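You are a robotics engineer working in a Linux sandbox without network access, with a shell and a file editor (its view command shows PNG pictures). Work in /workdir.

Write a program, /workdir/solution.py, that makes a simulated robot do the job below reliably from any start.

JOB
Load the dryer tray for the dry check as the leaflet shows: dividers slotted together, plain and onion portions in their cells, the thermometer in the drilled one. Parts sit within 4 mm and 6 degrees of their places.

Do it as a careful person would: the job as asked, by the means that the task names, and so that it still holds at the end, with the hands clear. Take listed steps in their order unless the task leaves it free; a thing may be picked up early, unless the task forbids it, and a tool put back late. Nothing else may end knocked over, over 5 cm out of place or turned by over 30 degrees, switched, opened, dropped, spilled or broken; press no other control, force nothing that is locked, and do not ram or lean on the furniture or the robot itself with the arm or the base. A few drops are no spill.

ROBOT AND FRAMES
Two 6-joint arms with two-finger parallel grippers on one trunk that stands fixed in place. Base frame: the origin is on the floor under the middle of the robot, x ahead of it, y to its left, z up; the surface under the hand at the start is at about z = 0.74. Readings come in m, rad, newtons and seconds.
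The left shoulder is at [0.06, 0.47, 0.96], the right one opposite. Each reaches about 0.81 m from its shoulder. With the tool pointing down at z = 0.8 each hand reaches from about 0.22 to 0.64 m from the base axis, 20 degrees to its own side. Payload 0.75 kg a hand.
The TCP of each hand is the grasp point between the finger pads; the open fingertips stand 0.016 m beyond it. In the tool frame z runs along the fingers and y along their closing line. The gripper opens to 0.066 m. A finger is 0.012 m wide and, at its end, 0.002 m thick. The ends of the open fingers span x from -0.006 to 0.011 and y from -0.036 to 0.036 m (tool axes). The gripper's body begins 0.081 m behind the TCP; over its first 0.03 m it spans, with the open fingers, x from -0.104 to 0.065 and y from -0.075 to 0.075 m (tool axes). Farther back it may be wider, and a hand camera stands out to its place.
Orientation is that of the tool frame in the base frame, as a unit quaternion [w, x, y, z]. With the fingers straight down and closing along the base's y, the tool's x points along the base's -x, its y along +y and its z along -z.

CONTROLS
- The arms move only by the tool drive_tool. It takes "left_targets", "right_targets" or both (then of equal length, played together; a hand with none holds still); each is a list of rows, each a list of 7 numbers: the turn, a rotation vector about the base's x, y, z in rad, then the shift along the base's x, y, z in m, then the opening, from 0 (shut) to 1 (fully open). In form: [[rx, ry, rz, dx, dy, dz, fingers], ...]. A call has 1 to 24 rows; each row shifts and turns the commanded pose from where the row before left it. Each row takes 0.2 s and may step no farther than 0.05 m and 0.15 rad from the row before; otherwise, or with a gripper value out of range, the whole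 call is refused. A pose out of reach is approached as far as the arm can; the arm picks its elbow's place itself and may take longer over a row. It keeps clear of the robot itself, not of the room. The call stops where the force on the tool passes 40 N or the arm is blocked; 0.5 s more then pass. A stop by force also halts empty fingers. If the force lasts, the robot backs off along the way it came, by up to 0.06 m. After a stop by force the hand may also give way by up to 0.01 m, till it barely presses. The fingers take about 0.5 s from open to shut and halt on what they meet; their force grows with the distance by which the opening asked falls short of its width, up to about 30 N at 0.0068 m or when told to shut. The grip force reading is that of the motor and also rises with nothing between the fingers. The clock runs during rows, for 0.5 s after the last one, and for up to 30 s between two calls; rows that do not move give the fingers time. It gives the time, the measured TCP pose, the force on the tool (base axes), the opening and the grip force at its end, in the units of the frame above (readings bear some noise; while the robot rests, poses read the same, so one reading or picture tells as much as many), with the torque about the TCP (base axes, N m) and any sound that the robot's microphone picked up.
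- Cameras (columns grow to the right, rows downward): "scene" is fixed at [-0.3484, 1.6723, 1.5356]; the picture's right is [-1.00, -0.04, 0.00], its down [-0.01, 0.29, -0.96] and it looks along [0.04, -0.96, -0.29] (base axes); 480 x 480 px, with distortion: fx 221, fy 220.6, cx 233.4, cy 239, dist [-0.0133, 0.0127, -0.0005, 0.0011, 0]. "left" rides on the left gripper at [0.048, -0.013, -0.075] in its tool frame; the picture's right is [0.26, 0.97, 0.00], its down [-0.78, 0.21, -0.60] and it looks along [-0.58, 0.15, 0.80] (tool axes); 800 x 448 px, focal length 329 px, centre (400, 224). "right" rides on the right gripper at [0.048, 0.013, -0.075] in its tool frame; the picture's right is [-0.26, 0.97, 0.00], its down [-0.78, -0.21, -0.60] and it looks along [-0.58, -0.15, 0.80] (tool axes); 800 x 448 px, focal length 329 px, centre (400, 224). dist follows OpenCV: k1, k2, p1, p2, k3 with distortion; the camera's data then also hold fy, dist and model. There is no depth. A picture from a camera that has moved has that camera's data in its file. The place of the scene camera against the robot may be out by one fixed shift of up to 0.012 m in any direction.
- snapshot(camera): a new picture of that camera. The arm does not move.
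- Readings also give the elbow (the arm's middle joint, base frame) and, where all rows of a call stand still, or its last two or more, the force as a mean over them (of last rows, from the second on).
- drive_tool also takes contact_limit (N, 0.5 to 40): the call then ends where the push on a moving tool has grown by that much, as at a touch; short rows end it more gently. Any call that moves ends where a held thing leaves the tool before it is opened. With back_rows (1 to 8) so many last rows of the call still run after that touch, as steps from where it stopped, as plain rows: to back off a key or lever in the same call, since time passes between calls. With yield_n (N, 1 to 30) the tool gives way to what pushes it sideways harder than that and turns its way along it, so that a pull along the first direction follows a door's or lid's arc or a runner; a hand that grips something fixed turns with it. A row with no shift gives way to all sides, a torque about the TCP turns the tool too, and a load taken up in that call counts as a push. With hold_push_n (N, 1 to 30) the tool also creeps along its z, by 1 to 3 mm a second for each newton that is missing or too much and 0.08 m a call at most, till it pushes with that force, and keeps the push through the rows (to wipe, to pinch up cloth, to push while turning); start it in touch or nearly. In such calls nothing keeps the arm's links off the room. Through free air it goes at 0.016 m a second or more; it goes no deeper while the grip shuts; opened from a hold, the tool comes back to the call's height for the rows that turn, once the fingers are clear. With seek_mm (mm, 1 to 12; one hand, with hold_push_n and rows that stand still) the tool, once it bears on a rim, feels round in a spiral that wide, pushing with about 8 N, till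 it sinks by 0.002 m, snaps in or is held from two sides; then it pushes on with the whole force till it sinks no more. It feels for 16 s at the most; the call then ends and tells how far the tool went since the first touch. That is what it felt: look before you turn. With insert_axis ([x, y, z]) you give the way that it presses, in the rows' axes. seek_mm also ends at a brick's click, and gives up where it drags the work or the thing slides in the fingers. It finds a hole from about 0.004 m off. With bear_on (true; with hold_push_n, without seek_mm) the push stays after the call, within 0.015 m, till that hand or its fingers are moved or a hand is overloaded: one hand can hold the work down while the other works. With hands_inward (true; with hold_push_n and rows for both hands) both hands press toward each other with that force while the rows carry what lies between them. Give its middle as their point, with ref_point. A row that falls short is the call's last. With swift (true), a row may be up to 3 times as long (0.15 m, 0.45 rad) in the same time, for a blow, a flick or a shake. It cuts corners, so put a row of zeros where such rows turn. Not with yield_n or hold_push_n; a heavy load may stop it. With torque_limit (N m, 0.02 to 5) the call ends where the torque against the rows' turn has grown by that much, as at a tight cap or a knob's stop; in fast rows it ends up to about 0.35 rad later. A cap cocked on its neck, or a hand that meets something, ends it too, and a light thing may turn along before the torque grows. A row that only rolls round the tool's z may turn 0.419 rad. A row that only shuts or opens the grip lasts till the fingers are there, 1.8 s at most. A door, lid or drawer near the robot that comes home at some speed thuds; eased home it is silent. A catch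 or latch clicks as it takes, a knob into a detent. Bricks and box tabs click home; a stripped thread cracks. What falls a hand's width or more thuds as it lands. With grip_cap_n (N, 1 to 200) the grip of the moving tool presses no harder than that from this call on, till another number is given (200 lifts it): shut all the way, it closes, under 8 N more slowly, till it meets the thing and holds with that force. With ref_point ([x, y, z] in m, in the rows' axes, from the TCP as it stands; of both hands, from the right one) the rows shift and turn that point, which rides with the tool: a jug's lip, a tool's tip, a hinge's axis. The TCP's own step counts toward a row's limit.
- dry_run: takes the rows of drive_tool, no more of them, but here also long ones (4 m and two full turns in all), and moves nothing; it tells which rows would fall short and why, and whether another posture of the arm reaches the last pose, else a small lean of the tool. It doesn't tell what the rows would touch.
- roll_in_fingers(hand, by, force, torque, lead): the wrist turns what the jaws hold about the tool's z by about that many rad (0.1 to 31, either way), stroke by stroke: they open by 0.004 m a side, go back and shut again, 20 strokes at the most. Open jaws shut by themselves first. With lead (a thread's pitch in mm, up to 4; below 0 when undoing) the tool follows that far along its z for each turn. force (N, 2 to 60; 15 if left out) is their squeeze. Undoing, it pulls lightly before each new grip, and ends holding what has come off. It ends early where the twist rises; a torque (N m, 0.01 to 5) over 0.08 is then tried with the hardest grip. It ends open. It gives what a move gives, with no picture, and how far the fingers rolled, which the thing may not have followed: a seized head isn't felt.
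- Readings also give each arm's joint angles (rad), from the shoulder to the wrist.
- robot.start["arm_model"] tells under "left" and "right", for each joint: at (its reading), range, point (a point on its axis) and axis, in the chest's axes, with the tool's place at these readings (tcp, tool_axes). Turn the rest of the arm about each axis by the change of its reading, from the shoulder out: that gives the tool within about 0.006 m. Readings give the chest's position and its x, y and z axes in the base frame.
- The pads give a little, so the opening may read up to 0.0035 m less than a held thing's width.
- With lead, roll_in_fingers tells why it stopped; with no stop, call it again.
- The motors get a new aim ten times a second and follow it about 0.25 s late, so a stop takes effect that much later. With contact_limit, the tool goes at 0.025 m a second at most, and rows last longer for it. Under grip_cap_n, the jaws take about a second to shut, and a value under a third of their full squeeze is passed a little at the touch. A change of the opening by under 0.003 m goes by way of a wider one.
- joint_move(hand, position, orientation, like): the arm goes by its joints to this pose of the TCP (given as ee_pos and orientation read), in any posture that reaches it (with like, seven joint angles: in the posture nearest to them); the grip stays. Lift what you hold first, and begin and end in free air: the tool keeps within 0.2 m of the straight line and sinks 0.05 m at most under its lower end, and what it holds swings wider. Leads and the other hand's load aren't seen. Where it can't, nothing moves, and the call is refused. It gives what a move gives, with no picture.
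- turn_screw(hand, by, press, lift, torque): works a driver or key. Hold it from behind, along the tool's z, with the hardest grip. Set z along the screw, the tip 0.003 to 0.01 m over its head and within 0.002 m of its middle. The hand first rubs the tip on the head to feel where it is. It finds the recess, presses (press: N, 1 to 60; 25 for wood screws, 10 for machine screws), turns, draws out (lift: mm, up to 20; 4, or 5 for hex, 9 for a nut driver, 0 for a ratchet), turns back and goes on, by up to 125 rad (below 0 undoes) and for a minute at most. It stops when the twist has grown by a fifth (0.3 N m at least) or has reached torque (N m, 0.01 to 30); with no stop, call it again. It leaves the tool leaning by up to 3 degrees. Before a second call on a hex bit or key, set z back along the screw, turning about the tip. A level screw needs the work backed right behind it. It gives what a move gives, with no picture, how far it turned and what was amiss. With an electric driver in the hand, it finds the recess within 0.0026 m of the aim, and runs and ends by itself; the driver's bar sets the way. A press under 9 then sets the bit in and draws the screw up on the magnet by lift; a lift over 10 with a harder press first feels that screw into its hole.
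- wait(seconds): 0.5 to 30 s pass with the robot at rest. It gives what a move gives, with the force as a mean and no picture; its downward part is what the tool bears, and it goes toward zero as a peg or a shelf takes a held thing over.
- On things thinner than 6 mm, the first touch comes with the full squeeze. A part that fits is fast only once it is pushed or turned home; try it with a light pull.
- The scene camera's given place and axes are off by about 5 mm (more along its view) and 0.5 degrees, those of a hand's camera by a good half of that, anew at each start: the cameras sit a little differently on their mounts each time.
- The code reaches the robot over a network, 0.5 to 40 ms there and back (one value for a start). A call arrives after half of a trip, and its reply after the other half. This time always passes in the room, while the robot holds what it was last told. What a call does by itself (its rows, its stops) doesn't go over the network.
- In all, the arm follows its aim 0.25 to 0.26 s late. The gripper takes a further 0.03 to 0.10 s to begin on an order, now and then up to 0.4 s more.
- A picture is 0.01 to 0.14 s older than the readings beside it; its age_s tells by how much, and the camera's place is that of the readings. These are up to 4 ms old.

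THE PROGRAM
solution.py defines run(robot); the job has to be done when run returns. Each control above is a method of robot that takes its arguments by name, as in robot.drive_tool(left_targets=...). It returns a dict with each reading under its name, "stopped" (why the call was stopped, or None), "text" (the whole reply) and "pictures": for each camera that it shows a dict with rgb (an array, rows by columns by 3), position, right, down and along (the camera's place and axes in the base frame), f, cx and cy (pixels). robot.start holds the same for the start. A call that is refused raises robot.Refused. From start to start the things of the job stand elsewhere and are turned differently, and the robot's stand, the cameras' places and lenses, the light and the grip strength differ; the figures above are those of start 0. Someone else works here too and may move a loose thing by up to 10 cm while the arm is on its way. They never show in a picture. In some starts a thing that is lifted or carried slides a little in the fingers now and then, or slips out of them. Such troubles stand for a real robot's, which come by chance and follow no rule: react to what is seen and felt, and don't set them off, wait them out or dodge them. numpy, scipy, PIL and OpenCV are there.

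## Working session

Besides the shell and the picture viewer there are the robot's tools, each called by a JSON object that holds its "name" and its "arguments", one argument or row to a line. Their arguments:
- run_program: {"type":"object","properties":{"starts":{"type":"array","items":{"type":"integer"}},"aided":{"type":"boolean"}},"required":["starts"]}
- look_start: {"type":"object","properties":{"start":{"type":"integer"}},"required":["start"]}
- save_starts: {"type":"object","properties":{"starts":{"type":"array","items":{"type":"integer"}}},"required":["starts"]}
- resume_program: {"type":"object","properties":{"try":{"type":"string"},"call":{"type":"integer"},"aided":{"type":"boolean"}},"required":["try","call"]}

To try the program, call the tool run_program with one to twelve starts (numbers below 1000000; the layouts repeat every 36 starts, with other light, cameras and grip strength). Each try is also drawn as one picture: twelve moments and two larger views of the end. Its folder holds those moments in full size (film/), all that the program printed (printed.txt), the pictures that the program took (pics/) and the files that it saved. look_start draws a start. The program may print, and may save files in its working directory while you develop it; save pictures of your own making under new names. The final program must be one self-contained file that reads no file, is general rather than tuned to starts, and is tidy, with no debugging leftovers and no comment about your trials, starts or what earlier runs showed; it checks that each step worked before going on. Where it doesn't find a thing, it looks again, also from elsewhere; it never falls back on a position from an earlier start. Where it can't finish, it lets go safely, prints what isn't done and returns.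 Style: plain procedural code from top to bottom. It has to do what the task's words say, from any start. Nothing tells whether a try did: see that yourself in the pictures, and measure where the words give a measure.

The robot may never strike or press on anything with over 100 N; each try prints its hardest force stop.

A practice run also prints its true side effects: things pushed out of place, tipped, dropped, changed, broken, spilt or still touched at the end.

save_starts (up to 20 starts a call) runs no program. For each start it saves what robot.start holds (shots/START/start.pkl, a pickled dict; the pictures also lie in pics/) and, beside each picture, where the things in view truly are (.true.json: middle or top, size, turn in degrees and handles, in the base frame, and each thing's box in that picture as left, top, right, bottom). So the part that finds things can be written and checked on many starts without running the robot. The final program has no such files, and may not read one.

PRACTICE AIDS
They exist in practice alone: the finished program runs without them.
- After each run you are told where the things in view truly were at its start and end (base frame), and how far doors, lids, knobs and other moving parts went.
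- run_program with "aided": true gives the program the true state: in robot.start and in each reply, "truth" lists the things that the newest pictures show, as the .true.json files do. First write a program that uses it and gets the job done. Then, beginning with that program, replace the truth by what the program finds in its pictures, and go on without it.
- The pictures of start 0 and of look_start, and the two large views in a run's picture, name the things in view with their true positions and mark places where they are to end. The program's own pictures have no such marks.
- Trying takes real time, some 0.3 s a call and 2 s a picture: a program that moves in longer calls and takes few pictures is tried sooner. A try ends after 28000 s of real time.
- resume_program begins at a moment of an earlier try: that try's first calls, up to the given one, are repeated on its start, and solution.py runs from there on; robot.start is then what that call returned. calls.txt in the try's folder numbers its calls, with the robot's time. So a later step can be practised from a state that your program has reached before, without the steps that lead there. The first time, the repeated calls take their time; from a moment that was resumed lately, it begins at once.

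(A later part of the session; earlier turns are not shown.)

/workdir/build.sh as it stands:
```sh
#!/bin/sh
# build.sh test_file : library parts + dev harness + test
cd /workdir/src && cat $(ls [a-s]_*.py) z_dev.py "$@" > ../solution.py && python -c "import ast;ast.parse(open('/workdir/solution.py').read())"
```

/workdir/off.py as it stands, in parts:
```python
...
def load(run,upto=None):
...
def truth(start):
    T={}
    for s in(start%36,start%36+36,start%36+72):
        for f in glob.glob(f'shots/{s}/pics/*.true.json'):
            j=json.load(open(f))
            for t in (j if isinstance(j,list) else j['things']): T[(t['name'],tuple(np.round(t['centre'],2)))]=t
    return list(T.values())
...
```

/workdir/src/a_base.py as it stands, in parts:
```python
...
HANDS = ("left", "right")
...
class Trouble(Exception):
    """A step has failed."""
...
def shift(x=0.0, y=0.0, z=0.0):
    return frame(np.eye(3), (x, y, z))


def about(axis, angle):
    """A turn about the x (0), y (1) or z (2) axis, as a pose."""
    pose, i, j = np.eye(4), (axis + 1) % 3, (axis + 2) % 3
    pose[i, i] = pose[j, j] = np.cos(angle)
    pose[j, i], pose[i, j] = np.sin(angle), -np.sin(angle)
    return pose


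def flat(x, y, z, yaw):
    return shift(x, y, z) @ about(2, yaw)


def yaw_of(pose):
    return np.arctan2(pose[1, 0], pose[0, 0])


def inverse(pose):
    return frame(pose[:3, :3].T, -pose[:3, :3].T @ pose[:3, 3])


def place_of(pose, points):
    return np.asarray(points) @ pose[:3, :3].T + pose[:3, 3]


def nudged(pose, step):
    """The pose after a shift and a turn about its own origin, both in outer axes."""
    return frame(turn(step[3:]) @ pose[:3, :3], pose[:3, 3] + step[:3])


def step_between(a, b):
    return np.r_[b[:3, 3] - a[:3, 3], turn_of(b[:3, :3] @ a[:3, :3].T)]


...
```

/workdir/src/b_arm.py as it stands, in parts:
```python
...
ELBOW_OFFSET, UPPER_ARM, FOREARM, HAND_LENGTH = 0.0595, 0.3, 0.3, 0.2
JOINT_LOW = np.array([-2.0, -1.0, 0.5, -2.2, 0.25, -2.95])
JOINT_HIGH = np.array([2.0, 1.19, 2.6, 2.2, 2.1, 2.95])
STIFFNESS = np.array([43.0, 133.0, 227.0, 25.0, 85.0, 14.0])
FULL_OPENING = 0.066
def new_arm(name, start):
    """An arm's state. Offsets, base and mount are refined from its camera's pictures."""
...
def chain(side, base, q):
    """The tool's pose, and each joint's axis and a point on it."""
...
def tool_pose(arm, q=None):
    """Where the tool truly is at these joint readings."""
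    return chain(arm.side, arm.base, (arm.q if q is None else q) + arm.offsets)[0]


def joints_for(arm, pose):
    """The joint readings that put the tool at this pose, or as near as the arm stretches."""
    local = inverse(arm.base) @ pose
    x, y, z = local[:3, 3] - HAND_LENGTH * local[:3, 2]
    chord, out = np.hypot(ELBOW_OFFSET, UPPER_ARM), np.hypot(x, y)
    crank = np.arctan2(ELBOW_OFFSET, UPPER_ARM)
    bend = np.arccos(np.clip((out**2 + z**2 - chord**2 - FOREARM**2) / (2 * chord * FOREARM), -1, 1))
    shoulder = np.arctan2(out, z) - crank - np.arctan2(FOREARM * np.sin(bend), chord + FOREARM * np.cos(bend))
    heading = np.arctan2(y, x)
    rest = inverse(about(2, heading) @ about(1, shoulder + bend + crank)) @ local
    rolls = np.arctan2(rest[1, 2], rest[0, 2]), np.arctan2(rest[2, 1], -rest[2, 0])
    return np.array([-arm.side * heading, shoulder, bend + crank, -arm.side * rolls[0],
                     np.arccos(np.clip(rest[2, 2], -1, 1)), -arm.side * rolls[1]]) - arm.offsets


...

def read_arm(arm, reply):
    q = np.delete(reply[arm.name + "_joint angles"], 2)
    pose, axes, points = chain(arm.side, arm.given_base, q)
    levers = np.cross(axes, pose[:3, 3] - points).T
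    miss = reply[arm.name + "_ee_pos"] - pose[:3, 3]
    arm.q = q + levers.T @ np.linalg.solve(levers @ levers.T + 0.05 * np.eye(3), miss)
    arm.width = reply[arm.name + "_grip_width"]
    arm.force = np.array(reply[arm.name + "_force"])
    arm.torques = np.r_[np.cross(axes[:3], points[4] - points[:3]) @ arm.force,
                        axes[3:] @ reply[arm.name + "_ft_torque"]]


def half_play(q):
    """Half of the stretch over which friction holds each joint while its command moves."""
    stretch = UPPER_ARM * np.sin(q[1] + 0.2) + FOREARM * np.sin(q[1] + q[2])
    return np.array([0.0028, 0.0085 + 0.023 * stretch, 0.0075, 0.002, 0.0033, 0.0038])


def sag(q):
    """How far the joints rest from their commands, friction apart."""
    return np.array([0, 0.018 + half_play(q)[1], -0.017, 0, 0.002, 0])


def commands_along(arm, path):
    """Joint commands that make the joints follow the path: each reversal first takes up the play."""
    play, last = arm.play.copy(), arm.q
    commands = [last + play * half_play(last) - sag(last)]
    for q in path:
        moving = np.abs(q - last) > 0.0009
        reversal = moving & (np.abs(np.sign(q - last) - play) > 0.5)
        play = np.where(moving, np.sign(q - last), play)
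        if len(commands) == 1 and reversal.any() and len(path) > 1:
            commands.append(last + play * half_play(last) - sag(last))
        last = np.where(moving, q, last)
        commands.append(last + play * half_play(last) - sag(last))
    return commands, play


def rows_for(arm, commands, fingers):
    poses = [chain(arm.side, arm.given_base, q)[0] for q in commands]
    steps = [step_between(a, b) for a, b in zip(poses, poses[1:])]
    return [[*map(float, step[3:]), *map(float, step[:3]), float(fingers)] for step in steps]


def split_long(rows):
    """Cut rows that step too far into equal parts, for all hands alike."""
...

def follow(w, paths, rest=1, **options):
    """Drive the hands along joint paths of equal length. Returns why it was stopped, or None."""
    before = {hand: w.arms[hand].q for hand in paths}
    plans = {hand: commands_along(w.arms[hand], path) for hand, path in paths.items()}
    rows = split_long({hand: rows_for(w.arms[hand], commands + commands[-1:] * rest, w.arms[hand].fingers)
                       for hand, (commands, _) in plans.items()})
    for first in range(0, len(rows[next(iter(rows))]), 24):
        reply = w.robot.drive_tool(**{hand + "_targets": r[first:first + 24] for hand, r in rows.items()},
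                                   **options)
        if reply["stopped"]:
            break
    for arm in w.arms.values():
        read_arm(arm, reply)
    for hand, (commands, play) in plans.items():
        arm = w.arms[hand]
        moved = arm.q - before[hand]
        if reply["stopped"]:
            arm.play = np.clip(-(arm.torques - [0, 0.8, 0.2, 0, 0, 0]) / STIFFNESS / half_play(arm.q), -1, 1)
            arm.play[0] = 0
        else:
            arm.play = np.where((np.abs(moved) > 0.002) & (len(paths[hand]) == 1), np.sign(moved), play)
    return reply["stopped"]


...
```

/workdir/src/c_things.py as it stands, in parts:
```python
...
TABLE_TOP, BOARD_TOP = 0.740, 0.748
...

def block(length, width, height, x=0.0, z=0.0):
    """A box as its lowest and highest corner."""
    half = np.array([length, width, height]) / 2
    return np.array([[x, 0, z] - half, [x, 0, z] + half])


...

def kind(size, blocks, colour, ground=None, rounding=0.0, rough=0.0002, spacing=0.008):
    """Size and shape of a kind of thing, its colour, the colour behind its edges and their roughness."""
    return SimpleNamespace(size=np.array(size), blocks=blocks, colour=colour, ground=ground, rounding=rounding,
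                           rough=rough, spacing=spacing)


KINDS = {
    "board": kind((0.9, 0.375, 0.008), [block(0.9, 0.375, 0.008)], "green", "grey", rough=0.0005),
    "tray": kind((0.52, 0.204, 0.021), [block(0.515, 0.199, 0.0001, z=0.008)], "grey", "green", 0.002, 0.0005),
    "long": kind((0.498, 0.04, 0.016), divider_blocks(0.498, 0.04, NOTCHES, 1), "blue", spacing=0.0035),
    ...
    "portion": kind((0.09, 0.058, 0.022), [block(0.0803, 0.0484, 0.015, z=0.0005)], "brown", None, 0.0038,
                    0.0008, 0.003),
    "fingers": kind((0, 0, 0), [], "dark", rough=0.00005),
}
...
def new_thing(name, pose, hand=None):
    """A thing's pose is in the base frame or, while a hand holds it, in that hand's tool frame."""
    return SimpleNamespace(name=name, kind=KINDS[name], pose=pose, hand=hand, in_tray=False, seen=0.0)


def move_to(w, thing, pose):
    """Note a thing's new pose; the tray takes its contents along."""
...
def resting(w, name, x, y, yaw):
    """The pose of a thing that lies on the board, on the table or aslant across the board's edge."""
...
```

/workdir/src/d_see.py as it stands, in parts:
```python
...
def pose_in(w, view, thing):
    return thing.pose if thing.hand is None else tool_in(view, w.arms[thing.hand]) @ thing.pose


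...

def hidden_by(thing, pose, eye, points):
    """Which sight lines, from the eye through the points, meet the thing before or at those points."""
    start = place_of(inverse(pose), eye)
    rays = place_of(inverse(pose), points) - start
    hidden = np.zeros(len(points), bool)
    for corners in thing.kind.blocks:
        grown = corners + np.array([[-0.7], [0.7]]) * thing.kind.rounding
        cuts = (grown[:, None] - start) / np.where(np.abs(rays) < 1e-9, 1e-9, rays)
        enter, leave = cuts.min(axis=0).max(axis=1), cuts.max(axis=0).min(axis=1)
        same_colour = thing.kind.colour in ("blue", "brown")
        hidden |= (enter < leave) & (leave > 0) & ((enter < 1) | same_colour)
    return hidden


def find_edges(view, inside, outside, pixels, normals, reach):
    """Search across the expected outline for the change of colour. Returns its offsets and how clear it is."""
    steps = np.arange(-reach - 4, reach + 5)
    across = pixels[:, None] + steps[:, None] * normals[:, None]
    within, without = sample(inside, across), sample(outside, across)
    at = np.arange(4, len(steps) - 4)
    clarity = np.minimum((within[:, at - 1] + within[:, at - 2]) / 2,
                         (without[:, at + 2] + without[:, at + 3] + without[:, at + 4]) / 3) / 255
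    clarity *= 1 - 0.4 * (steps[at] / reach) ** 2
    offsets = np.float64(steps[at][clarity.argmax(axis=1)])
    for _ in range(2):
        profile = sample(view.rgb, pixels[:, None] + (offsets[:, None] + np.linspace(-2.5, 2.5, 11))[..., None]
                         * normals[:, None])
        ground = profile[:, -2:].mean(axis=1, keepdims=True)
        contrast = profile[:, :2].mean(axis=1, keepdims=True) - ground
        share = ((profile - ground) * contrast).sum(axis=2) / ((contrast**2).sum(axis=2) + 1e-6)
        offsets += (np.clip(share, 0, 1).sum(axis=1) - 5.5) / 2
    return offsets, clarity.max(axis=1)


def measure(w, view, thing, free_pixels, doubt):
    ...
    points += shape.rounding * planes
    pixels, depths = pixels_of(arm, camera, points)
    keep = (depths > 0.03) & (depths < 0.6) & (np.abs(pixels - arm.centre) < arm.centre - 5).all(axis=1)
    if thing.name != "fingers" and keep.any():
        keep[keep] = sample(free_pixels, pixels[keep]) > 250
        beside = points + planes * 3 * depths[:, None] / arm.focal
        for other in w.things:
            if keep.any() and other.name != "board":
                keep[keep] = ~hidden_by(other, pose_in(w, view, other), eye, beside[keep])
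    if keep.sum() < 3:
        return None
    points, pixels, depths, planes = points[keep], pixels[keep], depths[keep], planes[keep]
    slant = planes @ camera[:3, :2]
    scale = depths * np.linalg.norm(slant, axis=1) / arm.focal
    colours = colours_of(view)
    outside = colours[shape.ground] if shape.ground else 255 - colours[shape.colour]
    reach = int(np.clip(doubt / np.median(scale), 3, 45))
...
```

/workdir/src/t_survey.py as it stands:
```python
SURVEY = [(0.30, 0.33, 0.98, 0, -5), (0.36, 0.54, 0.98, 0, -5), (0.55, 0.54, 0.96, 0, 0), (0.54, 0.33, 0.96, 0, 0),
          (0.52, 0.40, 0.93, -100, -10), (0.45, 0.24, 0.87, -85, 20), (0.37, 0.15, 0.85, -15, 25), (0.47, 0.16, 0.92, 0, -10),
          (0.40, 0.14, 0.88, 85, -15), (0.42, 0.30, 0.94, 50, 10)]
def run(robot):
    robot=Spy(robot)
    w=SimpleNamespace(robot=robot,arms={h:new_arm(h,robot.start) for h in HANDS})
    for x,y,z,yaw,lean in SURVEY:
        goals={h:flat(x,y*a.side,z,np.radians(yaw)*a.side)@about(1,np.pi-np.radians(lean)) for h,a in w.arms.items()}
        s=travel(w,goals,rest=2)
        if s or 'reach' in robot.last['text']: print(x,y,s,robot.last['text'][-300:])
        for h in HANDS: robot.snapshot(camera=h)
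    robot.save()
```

```bash
cd /workdir && python - <<'EOF'
p='src/b_arm.py';s=open(p).read()
a=s.index('def joints_for');b=s.index('def read_arm')
s=s[:a]+'''def joints_for(arm, poses):
    """The joint readings that put the tool at a pose (or at each of many), or as near as the arm stretches."""
    local = np.moveaxis(inverse(arm.base) @ poses, (-2, -1), (0, 1))
    x, y, z = local[:3, 3] - HAND_LENGTH * local[:3, 2]
    chord, out = np.hypot(ELBOW_OFFSET, UPPER_ARM), np.hypot(x, y)
    crank, heading = np.arctan2(ELBOW_OFFSET, UPPER_ARM), np.arctan2(y, x)
    bend = np.arccos(np.clip((out**2 + z**2 - chord**2 - FOREARM**2) / (2 * chord * FOREARM), -1, 1))
    shoulder = np.arctan2(out, z) - crank - np.arctan2(FOREARM * np.sin(bend), chord + FOREARM * np.cos(bend))
    pitch = shoulder + bend + crank
    ahead = np.cos(heading) * local[0] + np.sin(heading) * local[1]
    across = np.cos(heading) * local[1] - np.sin(heading) * local[0]
    under, along = np.cos(pitch) * ahead - np.sin(pitch) * local[2], np.sin(pitch) * ahead + np.cos(pitch) * local[2]
    return np.stack([-arm.side * heading, shoulder, bend + crank, -arm.side * np.arctan2(across[2], under[2]),
                     np.arccos(np.clip(along[2], -1, 1)), -arm.side * np.arctan2(along[1], -along[0])],
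                    axis=-1) - arm.offsets


def joint_margin(arm, poses):
    """How far the joints stay from their limits at a pose (or at each of many); below zero it is out of reach."""
    q = joints_for(arm, poses)
    return np.minimum(q - JOINT_LOW, JOINT_HIGH - q).min(axis=-1)


'''+s[b:]
a=s.index('def commands_along');b=s.index('def rows_for')
s=s[:a]+'''def commands_along(arm, path):
    """Joint commands that make the joints follow the path: each reversal first takes up the play."""
    play, last = np.clip(arm.play, -1, 1), arm.q
    commands = [last + arm.play * half_play(last) - sag(last)]
    for q in path:
        moving = np.abs(q - last) > 0.0009
        play = np.where(moving, np.sign(q - last), play)
        if len(commands) == 1 and len(path) > 1 and np.abs(play - arm.play).max() > 0.5:
            commands.append(last + play * half_play(last) - sag(last))
        last = np.where(moving, q, last)
        commands.append(last + play * half_play(last) - sag(last))
    return commands, play


'''+s[b:]
a=s.index('def follow')
s=s[:a]+'''def drive(w, rows, **options):
    """Play rows of any number and read the arms. A call that is stopped is a trouble."""
    for first in range(0, max(map(len, rows.values())), 24):
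        reply = w.robot.drive_tool(**{hand + "_targets": r[first:first + 24] for hand, r in rows.items()}, **options)
        for arm in w.arms.values():
            read_arm(arm, reply)
        if reply["stopped"]:
            for arm in (w.arms[hand] for hand in rows):
                arm.play = np.clip(([0, 0.8, 0.2, 0, 0, 0] - arm.torques) / STIFFNESS / half_play(arm.q), -1, 1)
            raise Trouble("a move was stopped: " + reply["stopped"])


def follow(w, paths, rest=1, touching=False):
    """Drive the hands along joint paths of equal length; what a touching hand falls short by stays as a push."""
    plans = {hand: commands_along(w.arms[hand], path) for hand, path in paths.items()}
    drive(w, split_long({hand: rows_for(w.arms[hand], commands + commands[-1:] * rest, w.arms[hand].fingers)
                         for hand, (commands, _) in plans.items()}))
    for hand, (_, play) in plans.items():
        arm = w.arms[hand]
        short = paths[hand][-1] - arm.q
        blocked = touching & (np.abs(short) > 0.004)
        arm.play = play + blocked * short / half_play(arm.q)


def without_reversal(arm, q):
    """Joints near q that spare the shoulder a small reversal, whose play would spoil a fine move."""
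    back = arm.q[1] - q[1]
    if not 0 < back * np.clip(arm.play[1], -1, 1) < 0.012:
        return q
    pose, axes, points = chain(arm.side, arm.base, q + arm.offsets)
    effect = (np.c_[np.cross(axes, pose[:3, 3] - points), axes] * [1, 1, 0.3, 0.1, 0.1, 0.1]).T
    others = np.linalg.lstsq(np.delete(effect, 1, axis=1), -back * effect[:, 1], rcond=None)[0]
    return q + np.insert(others, 1, back)


def line(w, goals, pace=0.03, rest=1, touching=False):
    """Move the tools in straight lines to their goals, by `pace` metres a row."""
    starts = {hand: tool_pose(w.arms[hand]) for hand in goals}
    steps = {hand: step_between(starts[hand], goal) for hand, goal in goals.items()}
    count = 1 + int(max(max(np.linalg.norm(s[:3]), np.linalg.norm(s[3:]) / 4) for s in steps.values()) / pace)
    paths = {}
    for hand in goals:
        arm = w.arms[hand]
        path = joints_for(arm, np.array([nudged(starts[hand], steps[hand] * (i + 1) / count) for i in range(count)]))
        path = np.clip(np.unwrap([arm.q, *path], axis=0)[1:], JOINT_LOW - 0.1, JOINT_HIGH + [0.1, 0.02, 0.1, 0.1, 0.1, 0.1])
        paths[hand] = [without_reversal(arm, q) for q in path] if pace < 0.015 else path
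    follow(w, paths, rest, touching)


def travel(w, goals, arch=0.04, pace=0.04):
    """Move the tools in arches through free air; the wrists turn as their joints allow."""
    ends = {hand: joints_for(w.arms[hand], goal) for hand, goal in goals.items()}
    starts = {hand: tool_pose(w.arms[hand]) for hand in goals}
    count = 1 + int(max(max(np.linalg.norm(goals[hand][:3, 3] - starts[hand][:3, 3]),
                            np.abs(ends[hand] - w.arms[hand].q).max() / 3) for hand in goals) / pace)
    paths = {hand: [] for hand in goals}
    for (hand, goal), i in itertools.product(goals.items(), range(count)):
        arm, part = w.arms[hand], (i + 1) / count
        q = arm.q + part * (ends[hand] - arm.q)
        pose = tool_pose(arm, q)
        pose[:3, 3] = starts[hand][:3, 3] + part * (goal[:3, 3] - starts[hand][:3, 3])
        pose[2, 3] += min(arch, 0.02 * (i + 1), 0.02 * (count - 1 - i))
        paths[hand].append(joints_for(arm, pose) if joint_margin(arm, pose) > -0.02 else q)
    follow(w, paths, rest=2)


def press(w, hands, force):
    """Push with this force through the joints' springs, then ease off again."""
    paths = {}
    for arm in (w.arms[hand] for hand in hands):
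        pose, axes, points = chain(arm.side, arm.base, arm.q + arm.offsets)
        paths[arm.name] = [arm.q + part * np.cross(axes, pose[:3, 3] - points) @ force / STIFFNESS for part in (0.5, 1)]
    follow(w, paths, touching=True)
    follow(w, {hand: [w.arms[hand].q] for hand in hands}, rest=0)


def set_fingers(w, hands, width):
    for hand in hands:
        w.arms[hand].fingers = min(width / FULL_OPENING, 1.0)
    drive(w, {hand: [[0.0] * 6 + [w.arms[hand].fingers]] for hand in hands})


'''
open(p,'w').write(s)

p='src/c_things.py';s=open(p).read()
s=s.replace('''def block(length, width, height, x=0.0, z=0.0):
    """A box as its lowest and highest corner."""
    half = np.array([length, width, height]) / 2
    return np.array([[x, 0, z] - half, [x, 0, z] + half])
''','''def block(length, width, height, x=0.0, z=0.0, y=0.0):
    """A box as its lowest and highest corner."""
    half = np.array([length, width, height]) / 2
    return np.array([[x, y, z] - half, [x, y, z] + half])
''')
a=s.index('def kind(');b=s.index('KINDS = {')
s=s[:a]+'''def kind(size, blocks, colour, ground=None, rounding=0.0, rough=0.0002, spacing=0.008, solids=None):
    """A kind of thing: the rounded blocks that make its outline, its colour, the colour behind its edges,
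    their roughness, and the solids that it fills."""
    return SimpleNamespace(size=np.array(size), blocks=blocks, colour=colour, ground=ground, rounding=rounding,
                           rough=rough, spacing=spacing, solids=np.array(blocks if solids is None else solids))


TRAY_SOLIDS = ([block(0.5, 0.19, 0.002, z=-0.0095)] + [block(0.52, 0.006, 0.02, y=y) for y in (-0.0985, 0.0985)]
               + [block(0.006, 0.2, 0.02, x=x) for x in (-0.2565, 0.2565)])
'''+s[b:]
s=s.replace('''[block(0.515, 0.199, 0.0001, z=0.008)], "grey", "green", 0.002, 0.0005),''','''[block(0.5168, 0.2006, 0.0001, z=0.0089)], "grey", "green", 0.0012, 0.0005,
                 solids=TRAY_SOLIDS),''')
s=s.replace('''0.0008, 0.003),
''','''0.0008, 0.003, [block(0.088, 0.056, 0.022)]),
''')
open(p,'w').write(s)
p='src/d_see.py';s=open(p).read()
a=s.index('    hidden = np.zeros(len(points), bool)');b=s.index('def find_edges')
s=s[:a]+'''    cuts = (thing.kind.solids[:, :, None] - start) / np.where(np.abs(rays) < 1e-9, 1e-9, rays)
    enter, leave = cuts.min(axis=1).max(axis=2), cuts.max(axis=1).min(axis=2)
    return ((enter < leave) & (leave > 0) & ((enter < 1) | alike)).any(axis=0)


'''+s[b:]
s=s.replace('''def hidden_by(thing, pose, eye, points):
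    """Which sight lines, from the eye through the points, meet the thing before or at those points."""''','''def hidden_by(thing, pose, eye, points, alike):
    """Which sight lines meet the thing before the points or, if it is coloured alike, anywhere."""''')
s=s.replace('''~hidden_by(other, pose_in(w, view, other), eye, beside[keep])''','''~hidden_by(other, pose_in(w, view, other), eye, beside[keep],
                                        other.kind.colour == shape.colour != "grey")''')
open(p,'w').write(s)
EOF
cat > src/f_plan.py <<'EOF'
# ------------------------------------------------------------------ choosing grips

FINGERTIP, PINCH = 0.016, 0.010
HOVER, CARRY = shift(0.02, 0, -0.085), shift(z=0.055)
OPENINGS = {"portion": FULL_OPENING, "cross": 0.026, "long": 0.026, "tray": 0.02}
BODY_POINTS = np.array(list(itertools.product(np.linspace(-0.104, 0.065, 9), np.linspace(-0.075, 0.075, 7),
                                              (-0.081, -0.111))))


def finger_points(width):
    return np.array([(x * (0.007 + 0.2 * depth) + 0.001, side * (width / 2 + out * (0.002 + 0.41 * depth)),
                      FINGERTIP - depth) for depth in (0, 0.005, 0.01, 0.016, 0.024, 0.035, 0.05)
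                     for x in (-1, -0.33, 0.33, 1) for side in (-1, 1) for out in (0, 1)])


def obstacles(w, *left_out):
    """Boxes around the table, what stands behind the board, and the things: their inverse poses and half sizes."""
    behind = flat(*w.board.pose[:2, 3], TABLE_TOP, (yaw_of(w.board.pose) + np.pi) % np.pi - np.pi / 2)
    boxes = [(np.eye(4), block(4, 4, 0.2, z=TABLE_TOP - 0.1)), (behind, block(0.3, 0.46, 0.26, 0.38, y=0.08)),
             (behind, block(0.3, 0.48, 0.7, 0.37, y=-0.39))]
    boxes += [(thing.pose, solid) for thing in w.things if thing.hand is None and not any(thing is t for t in left_out)
              for solid in thing.kind.solids]
    return (np.array([inverse(pose @ shift(*corners.mean(axis=0))) for pose, corners in boxes]),
            np.array([(corners[1] - corners[0]) / 2 for _, corners in boxes]))


def clearance(boxes, points):
    """The least distance from the points to the boxes; below zero they are inside."""
    poses, halves = boxes
    beyond = np.abs(points @ poses[:, :3, :3].transpose(0, 2, 1) + poses[:, None, :3, 3]) - halves[:, None]
    return (np.linalg.norm(np.maximum(beyond, 0), axis=2) + np.minimum(beyond.max(axis=2), 0)).min()


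def crowding(boxes, tool, width):
    """A cost for the gripper's coming too near to anything at this pose."""
    return (max(0, 0.004 - clearance(boxes, place_of(tool, finger_points(width)))) * 1500
            + max(0, 0.012 - clearance(boxes, place_of(tool, BODY_POINTS))) * 2000)


def pinches(spots, skews=((0, 0),)):
    """Grips across a thing's y at spots (x, y, lowest point of the fingers, cost), at any lean.

    Each has the tool's pose in the thing's frame as it closes, the same once the thing has lined up with the
    pads, and a cost. A skew is a roll and a yaw of the jaws against the thing."""
    grips = []
    for (x, y, z, cost), (roll, yaw), flip, lean in itertools.product(
            spots, skews, (0, np.pi), np.radians(np.arange(-35, 51, 5))):
        spot = shift(x, y, z + (FINGERTIP - PINCH) * np.cos(lean) + 0.007 * abs(np.sin(lean)))
        tool = about(2, flip) @ about(1, np.pi - lean) @ shift(z=-PINCH)
        closing = shift(z=0.03 * abs(roll)) @ spot @ about(0, roll) @ about(2, yaw) @ tool
        grips.append((closing, spot @ tool, cost + 4 * (lean - 0.15) ** 2 + 25 * (abs(roll) + abs(yaw))))
    return SimpleNamespace(**dict(zip(("closing", "holding", "cost"), map(np.array, zip(*grips)))))


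def both_ways(offsets):
    return sorted({sign * offset for offset in offsets for sign in (-1, 1)})


GRIPS = {
    "portion": pinches([(x, 0, z, 5000 * x**2 + 200 * (z + 0.006)) for x in both_ways((0, 0.008, 0.016, 0.026, 0.035))
                        for z in (-0.006, -0.001)], list(itertools.product((0, -0.15, 0.15), (0, -0.12, 0.12)))),
    "cross": pinches([(x, 0, -0.004, 600 * x**2) for x in both_ways((0.02, 0.03, 0.04, 0.05, 0.06))]),
    "long": pinches([(x, 0, -0.004, 10 * abs(abs(x) - 0.19)) for x in both_ways((0.11, 0.19, 0.215))]),
    "tray": pinches([(x, -0.098, 0.001, 10 * abs(abs(x) - 0.2)) for x in both_ways((0.1, 0.2, 0.22))]),
}


def plan_grip(w, thing, start, goal, hand, limit=np.inf):
    """The cheapest grip with which a hand takes the thing from the start to the goal, or None."""
    arm, grips = w.arms[hand], GRIPS[thing.name]
    lift = np.eye(4) if thing.name == "tray" else CARRY
    way = step_between(start, goal)
    carried = [lift @ nudged(start, part * way) @ grips.holding for part in np.linspace(0, 1, 7)]
    q = joints_for(arm, np.array([start @ grips.closing @ HOVER, start @ grips.closing, *carried,
                                  goal @ grips.holding, goal @ grips.holding @ HOVER]))
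    margins = np.minimum(q - JOINT_LOW, JOINT_HIGH - q).min(axis=(0, 2))
    smooth = np.abs(np.diff(q, axis=0)).max(axis=(0, 2)) < 1.2
    costs = np.where(smooth & (margins > 0), grips.cost + 20 * np.maximum(0.12 - margins, 0), np.inf)
    if thing.name in ("long", "tray"):
        costs[(start[:3, :3] @ grips.holding[:, :3, 3].T)[1] * arm.side < 0] = np.inf
    boxes, best = obstacles(w, thing), None
    for i in np.argsort(costs)[:400]:
        if costs[i] >= limit:
            break
        cost = costs[i] + sum(crowding(boxes, tool, OPENINGS[thing.name])
                              for tool in (start @ grips.closing[i], goal @ grips.holding[i]))
        if cost < limit:
            limit, best = cost, SimpleNamespace(hand=hand, closing=grips.closing[i], holding=grips.holding[i], cost=cost)
    return best


def plan_move(w, thing, start, goal, limit=25.0):
    """The cheapest way to move a thing that may end either way round: the grips and the pose it ends in."""
    best = None
    for end in (goal, goal @ about(2, np.pi)):
        if thing.name in ("long", "tray"):
            choices = [[plan_grip(w, thing, start, end, hand, limit) for hand in HANDS]] * int(end[:3, 0] @ start[:3, 0] > 0)
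        else:
            choices = [[plan_grip(w, thing, start, end, hand, limit)] for hand in HANDS]
        for grips in choices:
            if all(grips) and max(grip.cost for grip in grips) < limit:
                limit = max(grip.cost for grip in grips)
                best = SimpleNamespace(grips=grips, end=end, cost=limit)
    return best


EOF
./build.sh t_survey.py
cat > o7.py <<'EOF'
from off import *
np.set_printoptions(precision=3)
def desc(p):
    if p is None: return '-'
    g=p.grips[0];lean=np.degrees(np.arcsin(np.clip(-g.holding[2,0],-1,1)))
    return '%s%d/%d/%.0f'%(g.hand[0],round(lean),abs(S.place_of(g.holding,(0,0,.01))[0])*1000+.5,p.cost)
st=pickle.load(open('shots/0/start.pkl','rb'))
for s in range(36):
    T=truth(s);w=NS(arms={h:S.new_arm(h,st) for h in S.HANDS},things=[])
    tr=[x for x in T if 'tray' in x['name']][0]['centre']
    w.board=S.new_thing('board',S.flat(tr[0]-.076,tr[1],.744,-np.pi/2));w.tray=S.new_thing('tray',S.flat(tr[0],tr[1],.7585,-np.pi/2));w.things=[w.board,w.tray]
    for x in T:
        for k in('long','cross','portion'):
            if k in x['name']: w.things.append(S.new_thing(k,S.resting(w,k,*x['centre'][:2],np.radians(x['yaw']))));w.things[-1].x=x
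    out=[];t0=time.time()
    w.tray.pose[0,3]-=0.018
    L=[t for t in w.things if t.name=='long']
    if L:
        g=w.tray.pose@S.shift(z=-0.0005);out.append(desc(S.plan_move(w,L[0],L[0].pose,g)));L[0].pose=g;L[0].in_tray=True
    C=[t for t in w.things if t.name=='cross']
    S.move_to(w,w.tray,S.shift(-0.05)@w.tray.pose)
    for n in S.NOTCHES:
        g=w.tray.pose@S.flat(n,0,-.0005,np.pi/2)
        P=[S.plan_move(w,c,c.pose,g) for c in C];P=[p for p in P if p];out.append(desc(min(P,key=lambda p:p.cost) if P else None))
    w.things=[t for t in w.things if t.name!='cross']
    S.move_to(w,w.tray,S.shift(0.44-w.tray.pose[0,3])@w.tray.pose)
    for n in S.NOTCHES: w.things.append(S.new_thing('cross',w.tray.pose@S.flat(n,0,-.0005,np.pi/2)))
    out.append('|')
    P=[t for t in w.things if t.name=='portion']
    gap=min((np.abs(S.place_of(t.pose,S.CORNERS*t.kind.size)[:,1]-tr[1]).min()-.26 for t in P if t.pose[0,3]<tr[0]),default=1)
    for key,cells in(('plain',[(-.1,.047),(-.1,-.047),(-.2,.047),(-.2,-.047)]),('onion beef',[(0,.047),(0,-.047),(.1,.047),(.1,-.047),(.2,.047)]),('drill',[(.2,-.047)])):
        left=[t for t in P if key in t.x['name']]
        for c in cells:
            if not left: break
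            g=w.tray.pose@S.shift(*c,0.0025)
            Q=[(S.plan_move(w,t,t.pose,g),t) for t in left];Q=[q for q in Q if q[0]]
            if Q: p,t=min(Q,key=lambda q:q[0].cost);t.pose=g;left.remove(t) if False else None;left=[u for u in left if u is not t];out.append(desc(p))
            else: out.append('-')
        for t in left:
            g=S.flat(0.42,tr[1]+np.sign(t.pose[1,3]-tr[1])*.36,.759,S.yaw_of(t.pose));others=w.things;w.things=[w.board,w.tray,t]
            out.append('[%.2f,%.2f,%d:%s]'%(*t.x['centre'][:2],t.x['yaw'],desc(S.plan_move(w,t,t.pose,g))));w.things=others
        out.append('|')
    print(s,tr[:2],'gap%d'%(gap*1000),' '.join(out),flush=True)
EOF
time python o7.py
```

```text
< truncated: earlier output is in /tmp/bash_jobs.1000/d1b1ce40ad49/stdout >
0 r-5/20/0 l0/20/0 l0/20/0 | l10/0/0 l10/0/0 l10/0/0 l0/0/0 | r25/8/1 r10/0/0 r15/0/0 r10/0/0 r10/8/1 | r15/0/0 |
6 [0.629, 0.07] gap22 l-10/190/5 r15/20/1 l-30/40/3 l5/20/1 l0/20/0 | l10/0/0 l10/0/0 l10/0/0 l5/0/0 | r40/8/4 r20/0/0 r15/0/0 r10/0/0 r35/8/2 | r15/0/0 |
7 [0.579, 0.07] gap22 l0/190/1 r0/20/0 l-20/20/1 l0/20/0 l0/20/0 | l10/0/0 l10/0/0 l10/0/0 l10/0/0 | r40/8/4 r20/0/0 r15/0/0 r15/0/0 r10/0/1 | r15/0/0 |
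8 [0.529, 0.02] gap-19 l0/190/0 r0/20/0 r-5/20/0 l0/20/0 l0/20/0 | l10/0/0 l10/0/0 l10/0/0 l10/0/0 | r30/0/1 r10/0/0 r10/0/0 r5/0/0 r30/0/6 | r10/0/0 |
9 [0.528, 0.12] gap-6 l0/190/0 r0/20/0 l0/20/0 l0/20/0 l0/20/0 | l10/0/0 l10/0/0 l10/0/0 l10/0/0 | - r35/8/1 r30/0/1 r10/0/0 r10/0/0 [0.60,-0.19,-7:r30/0/1] | r20/8/0 |
10 [0.536, 0.024] gap22 l0/190/0 r0/20/0 r5/20/1 l0/20/0 l0/20/0 | l10/0/0 l10/0/0 l10/0/0 l10/0/0 | r30/0/1 r10/0/0 r10/0/0 r5/0/0 r15/0/0 | r15/0/0 |
11 [0.578, -0.03] gap22 l5/190/0 r0/20/0 r0/20/0 l-15/30/1 l0/20/0 | l10/0/0 l10/0/0 l10/0/0 - [0.72,0.32,-114:-] | r15/0/0 r10/0/0 r10/0/0 r10/0/0 r10/0/0 | r10/0/0 |
12 [0.579, 0.07] gap-27 l0/190/1 r0/20/0 l-20/20/1 l0/20/0 l0/20/0 | l10/0/0 l10/0/0 l10/0/0 l30/8/1 | r40/8/4 r20/0/0 r15/0/0 r10/0/0 r15/0/0 | r10/0/0 |
13 [0.529, 0.07] gap-14 l0/190/0 r0/20/0 l5/20/1 l0/20/0 l0/20/0 | l10/0/0 l10/0/0 l5/0/0 l-5/0/0 | r40/8/4 r20/0/0 r15/0/0 r10/0/0 r5/0/0 | r25/0/0 |
14 [0.629, 0.12] gap22 - r30/30/3 l15/30/1 l0/20/0 l0/20/0 | l10/0/0 l10/0/0 l10/0/0 l10/0/0 | - r35/8/1 r30/0/1 r10/0/0 r10/0/0 [0.63,-0.41,4:r10/0/0] | r30/26/9 |
15 [0.628, 0.07] gap22 l0/215/5 r15/20/1 l-30/40/3 l5/20/1 l0/20/0 | l10/0/0 l10/0/0 l10/0/0 - [0.78,0.47,-54:-] | r40/8/4 r20/0/0 r15/0/0 r10/0/0 - [0.69,-0.34,-88:-] | r10/0/0 |
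16 [0.529, 0.07] gap-4 l0/190/0 r0/20/0 l5/20/1 l0/20/0 l0/20/0 | l10/0/0 l10/0/0 l5/0/0 | r40/8/4 r20/0/0 r15/0/0 r10/0/0 r0/0/0 | r30/0/1 |
17 [0.528, 0.027] gap22 l0/190/0 r0/20/0 r-5/20/0 l0/20/0 l0/20/0 | l10/0/0 l10/0/0 l5/0/0 l35/8/2 | r35/0/1 r10/0/0 r10/0/0 r10/0/0 r10/0/0 | r5/0/0 |
18 [0.578, 0.07] gap-17 l0/190/1 r0/20/0 l-20/20/1 l0/20/0 l0/20/0 | l10/0/0 l10/0/0 l10/0/0 | r40/8/4 r20/0/0 r15/0/0 r10/0/0 r15/0/0 | r15/0/0 |
19 [0.529, 0.02] gap22 l0/190/0 r0/20/0 r-5/20/0 l0/20/0 l0/20/0 | l10/0/0 l10/0/0 l10/0/0 l0/0/0 | r30/0/1 r10/0/0 r10/0/0 r10/0/0 r15/0/0 | r15/0/0 |
20 [0.536, 0.028] gap21 l10/190/1 r0/20/0 r5/20/1 l0/20/0 l0/20/0 | l10/0/0 l10/0/0 l10/0/0 l10/0/0 | r35/0/1 r10/0/0 r10/0/0 r10/0/0 r-25/0/2 | r10/0/0 |
21 [0.579, -0.03] gap-40 l5/190/0 r0/20/0 r0/20/0 l-20/20/1 l0/20/0 | l10/0/0 l10/0/0 l10/0/0 l10/0/0 | r15/0/0 r10/0/0 r10/0/0 r15/0/0 r10/8/0 | r10/0/0 |
22 [0.529, 0.07] gap22 l0/190/0 r20/30/2 l5/20/1 l0/20/0 l0/20/0 | l10/0/0 l10/0/0 l5/0/0 l40/16/3 | r40/8/4 r20/0/0 r15/0/0 r10/0/0 r15/0/0 | r15/0/0 |
23 [0.579, -0.03] gap22 l5/190/0 r0/20/0 r0/20/0 l-20/20/1 l0/20/0 | l10/0/0 l10/0/0 l5/0/0 | r15/0/0 r10/0/0 r10/0/0 r5/0/0 r-5/0/0 | r10/0/0 |
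24 [0.579, -0.03] gap-10 l5/190/0 r0/20/0 r0/20/0 l-20/20/1 l0/20/0 | l10/0/0 l10/0/0 l10/0/0 l10/0/0 | r15/0/0 r10/0/0 r10/0/0 r10/0/0 r5/0/0 | r20/0/1 |
25 [0.529, -0.03] gap15 l0/190/0 r-5/20/0 r5/20/1 l5/20/1 l0/20/0 | l10/0/0 l10/0/0 l10/0/0 l10/0/0 | r15/0/0 r10/0/0 r5/0/0 r5/0/0 r5/0/0 | r-20/0/1 |
26 [0.579, 0.02] gap0 l0/190/0 r0/20/0 r-15/20/1 l-5/20/0 l0/20/0 | l10/0/0 l10/0/0 l10/0/0 l10/16/2 | r30/0/1 r10/0/0 r10/0/0 r10/0/0 r15/0/0 | r25/0/4 |
27 [0.579, -0.03] gap22 l5/190/0 r0/20/0 r0/20/0 l-20/20/1 l0/20/0 | l10/0/0 l10/0/0 l10/0/0 l10/0/0 | r15/0/0 r10/0/0 r10/0/0 r5/0/0 r15/0/0 | - [0.67,-0.49,-88:-] |
28 [0.528, 0.02] gap8 l0/190/0 r0/20/0 r0/20/0 l0/20/0 l0/20/0 | l10/0/0 l10/0/0 l10/0/0 l0/0/0 | r30/0/1 r10/0/0 r10/0/0 r15/0/0 r25/8/4 | r10/0/0 |
29 [0.578, 0.07] gap13 l0/190/1 r0/20/0 l-20/20/1 l0/20/0 l0/20/0 | l10/0/0 l10/0/0 l10/0/0 l5/0/0 | r40/8/4 r20/0/0 r15/0/0 r5/0/0 r15/0/0 | r15/0/0 |
30 [0.529, 0.02] gap18 l0/190/0 r15/30/1 r15/30/1 l0/20/0 l0/20/0 | l10/0/0 l10/0/0 l10/0/0 l10/0/0 | r30/0/1 r10/0/0 r10/0/0 r5/0/0 r15/0/0 | r30/8/1 |
Still running in the background as job /tmp/bash_jobs.1000/d1b1ce40ad49 (pid 2826).
```

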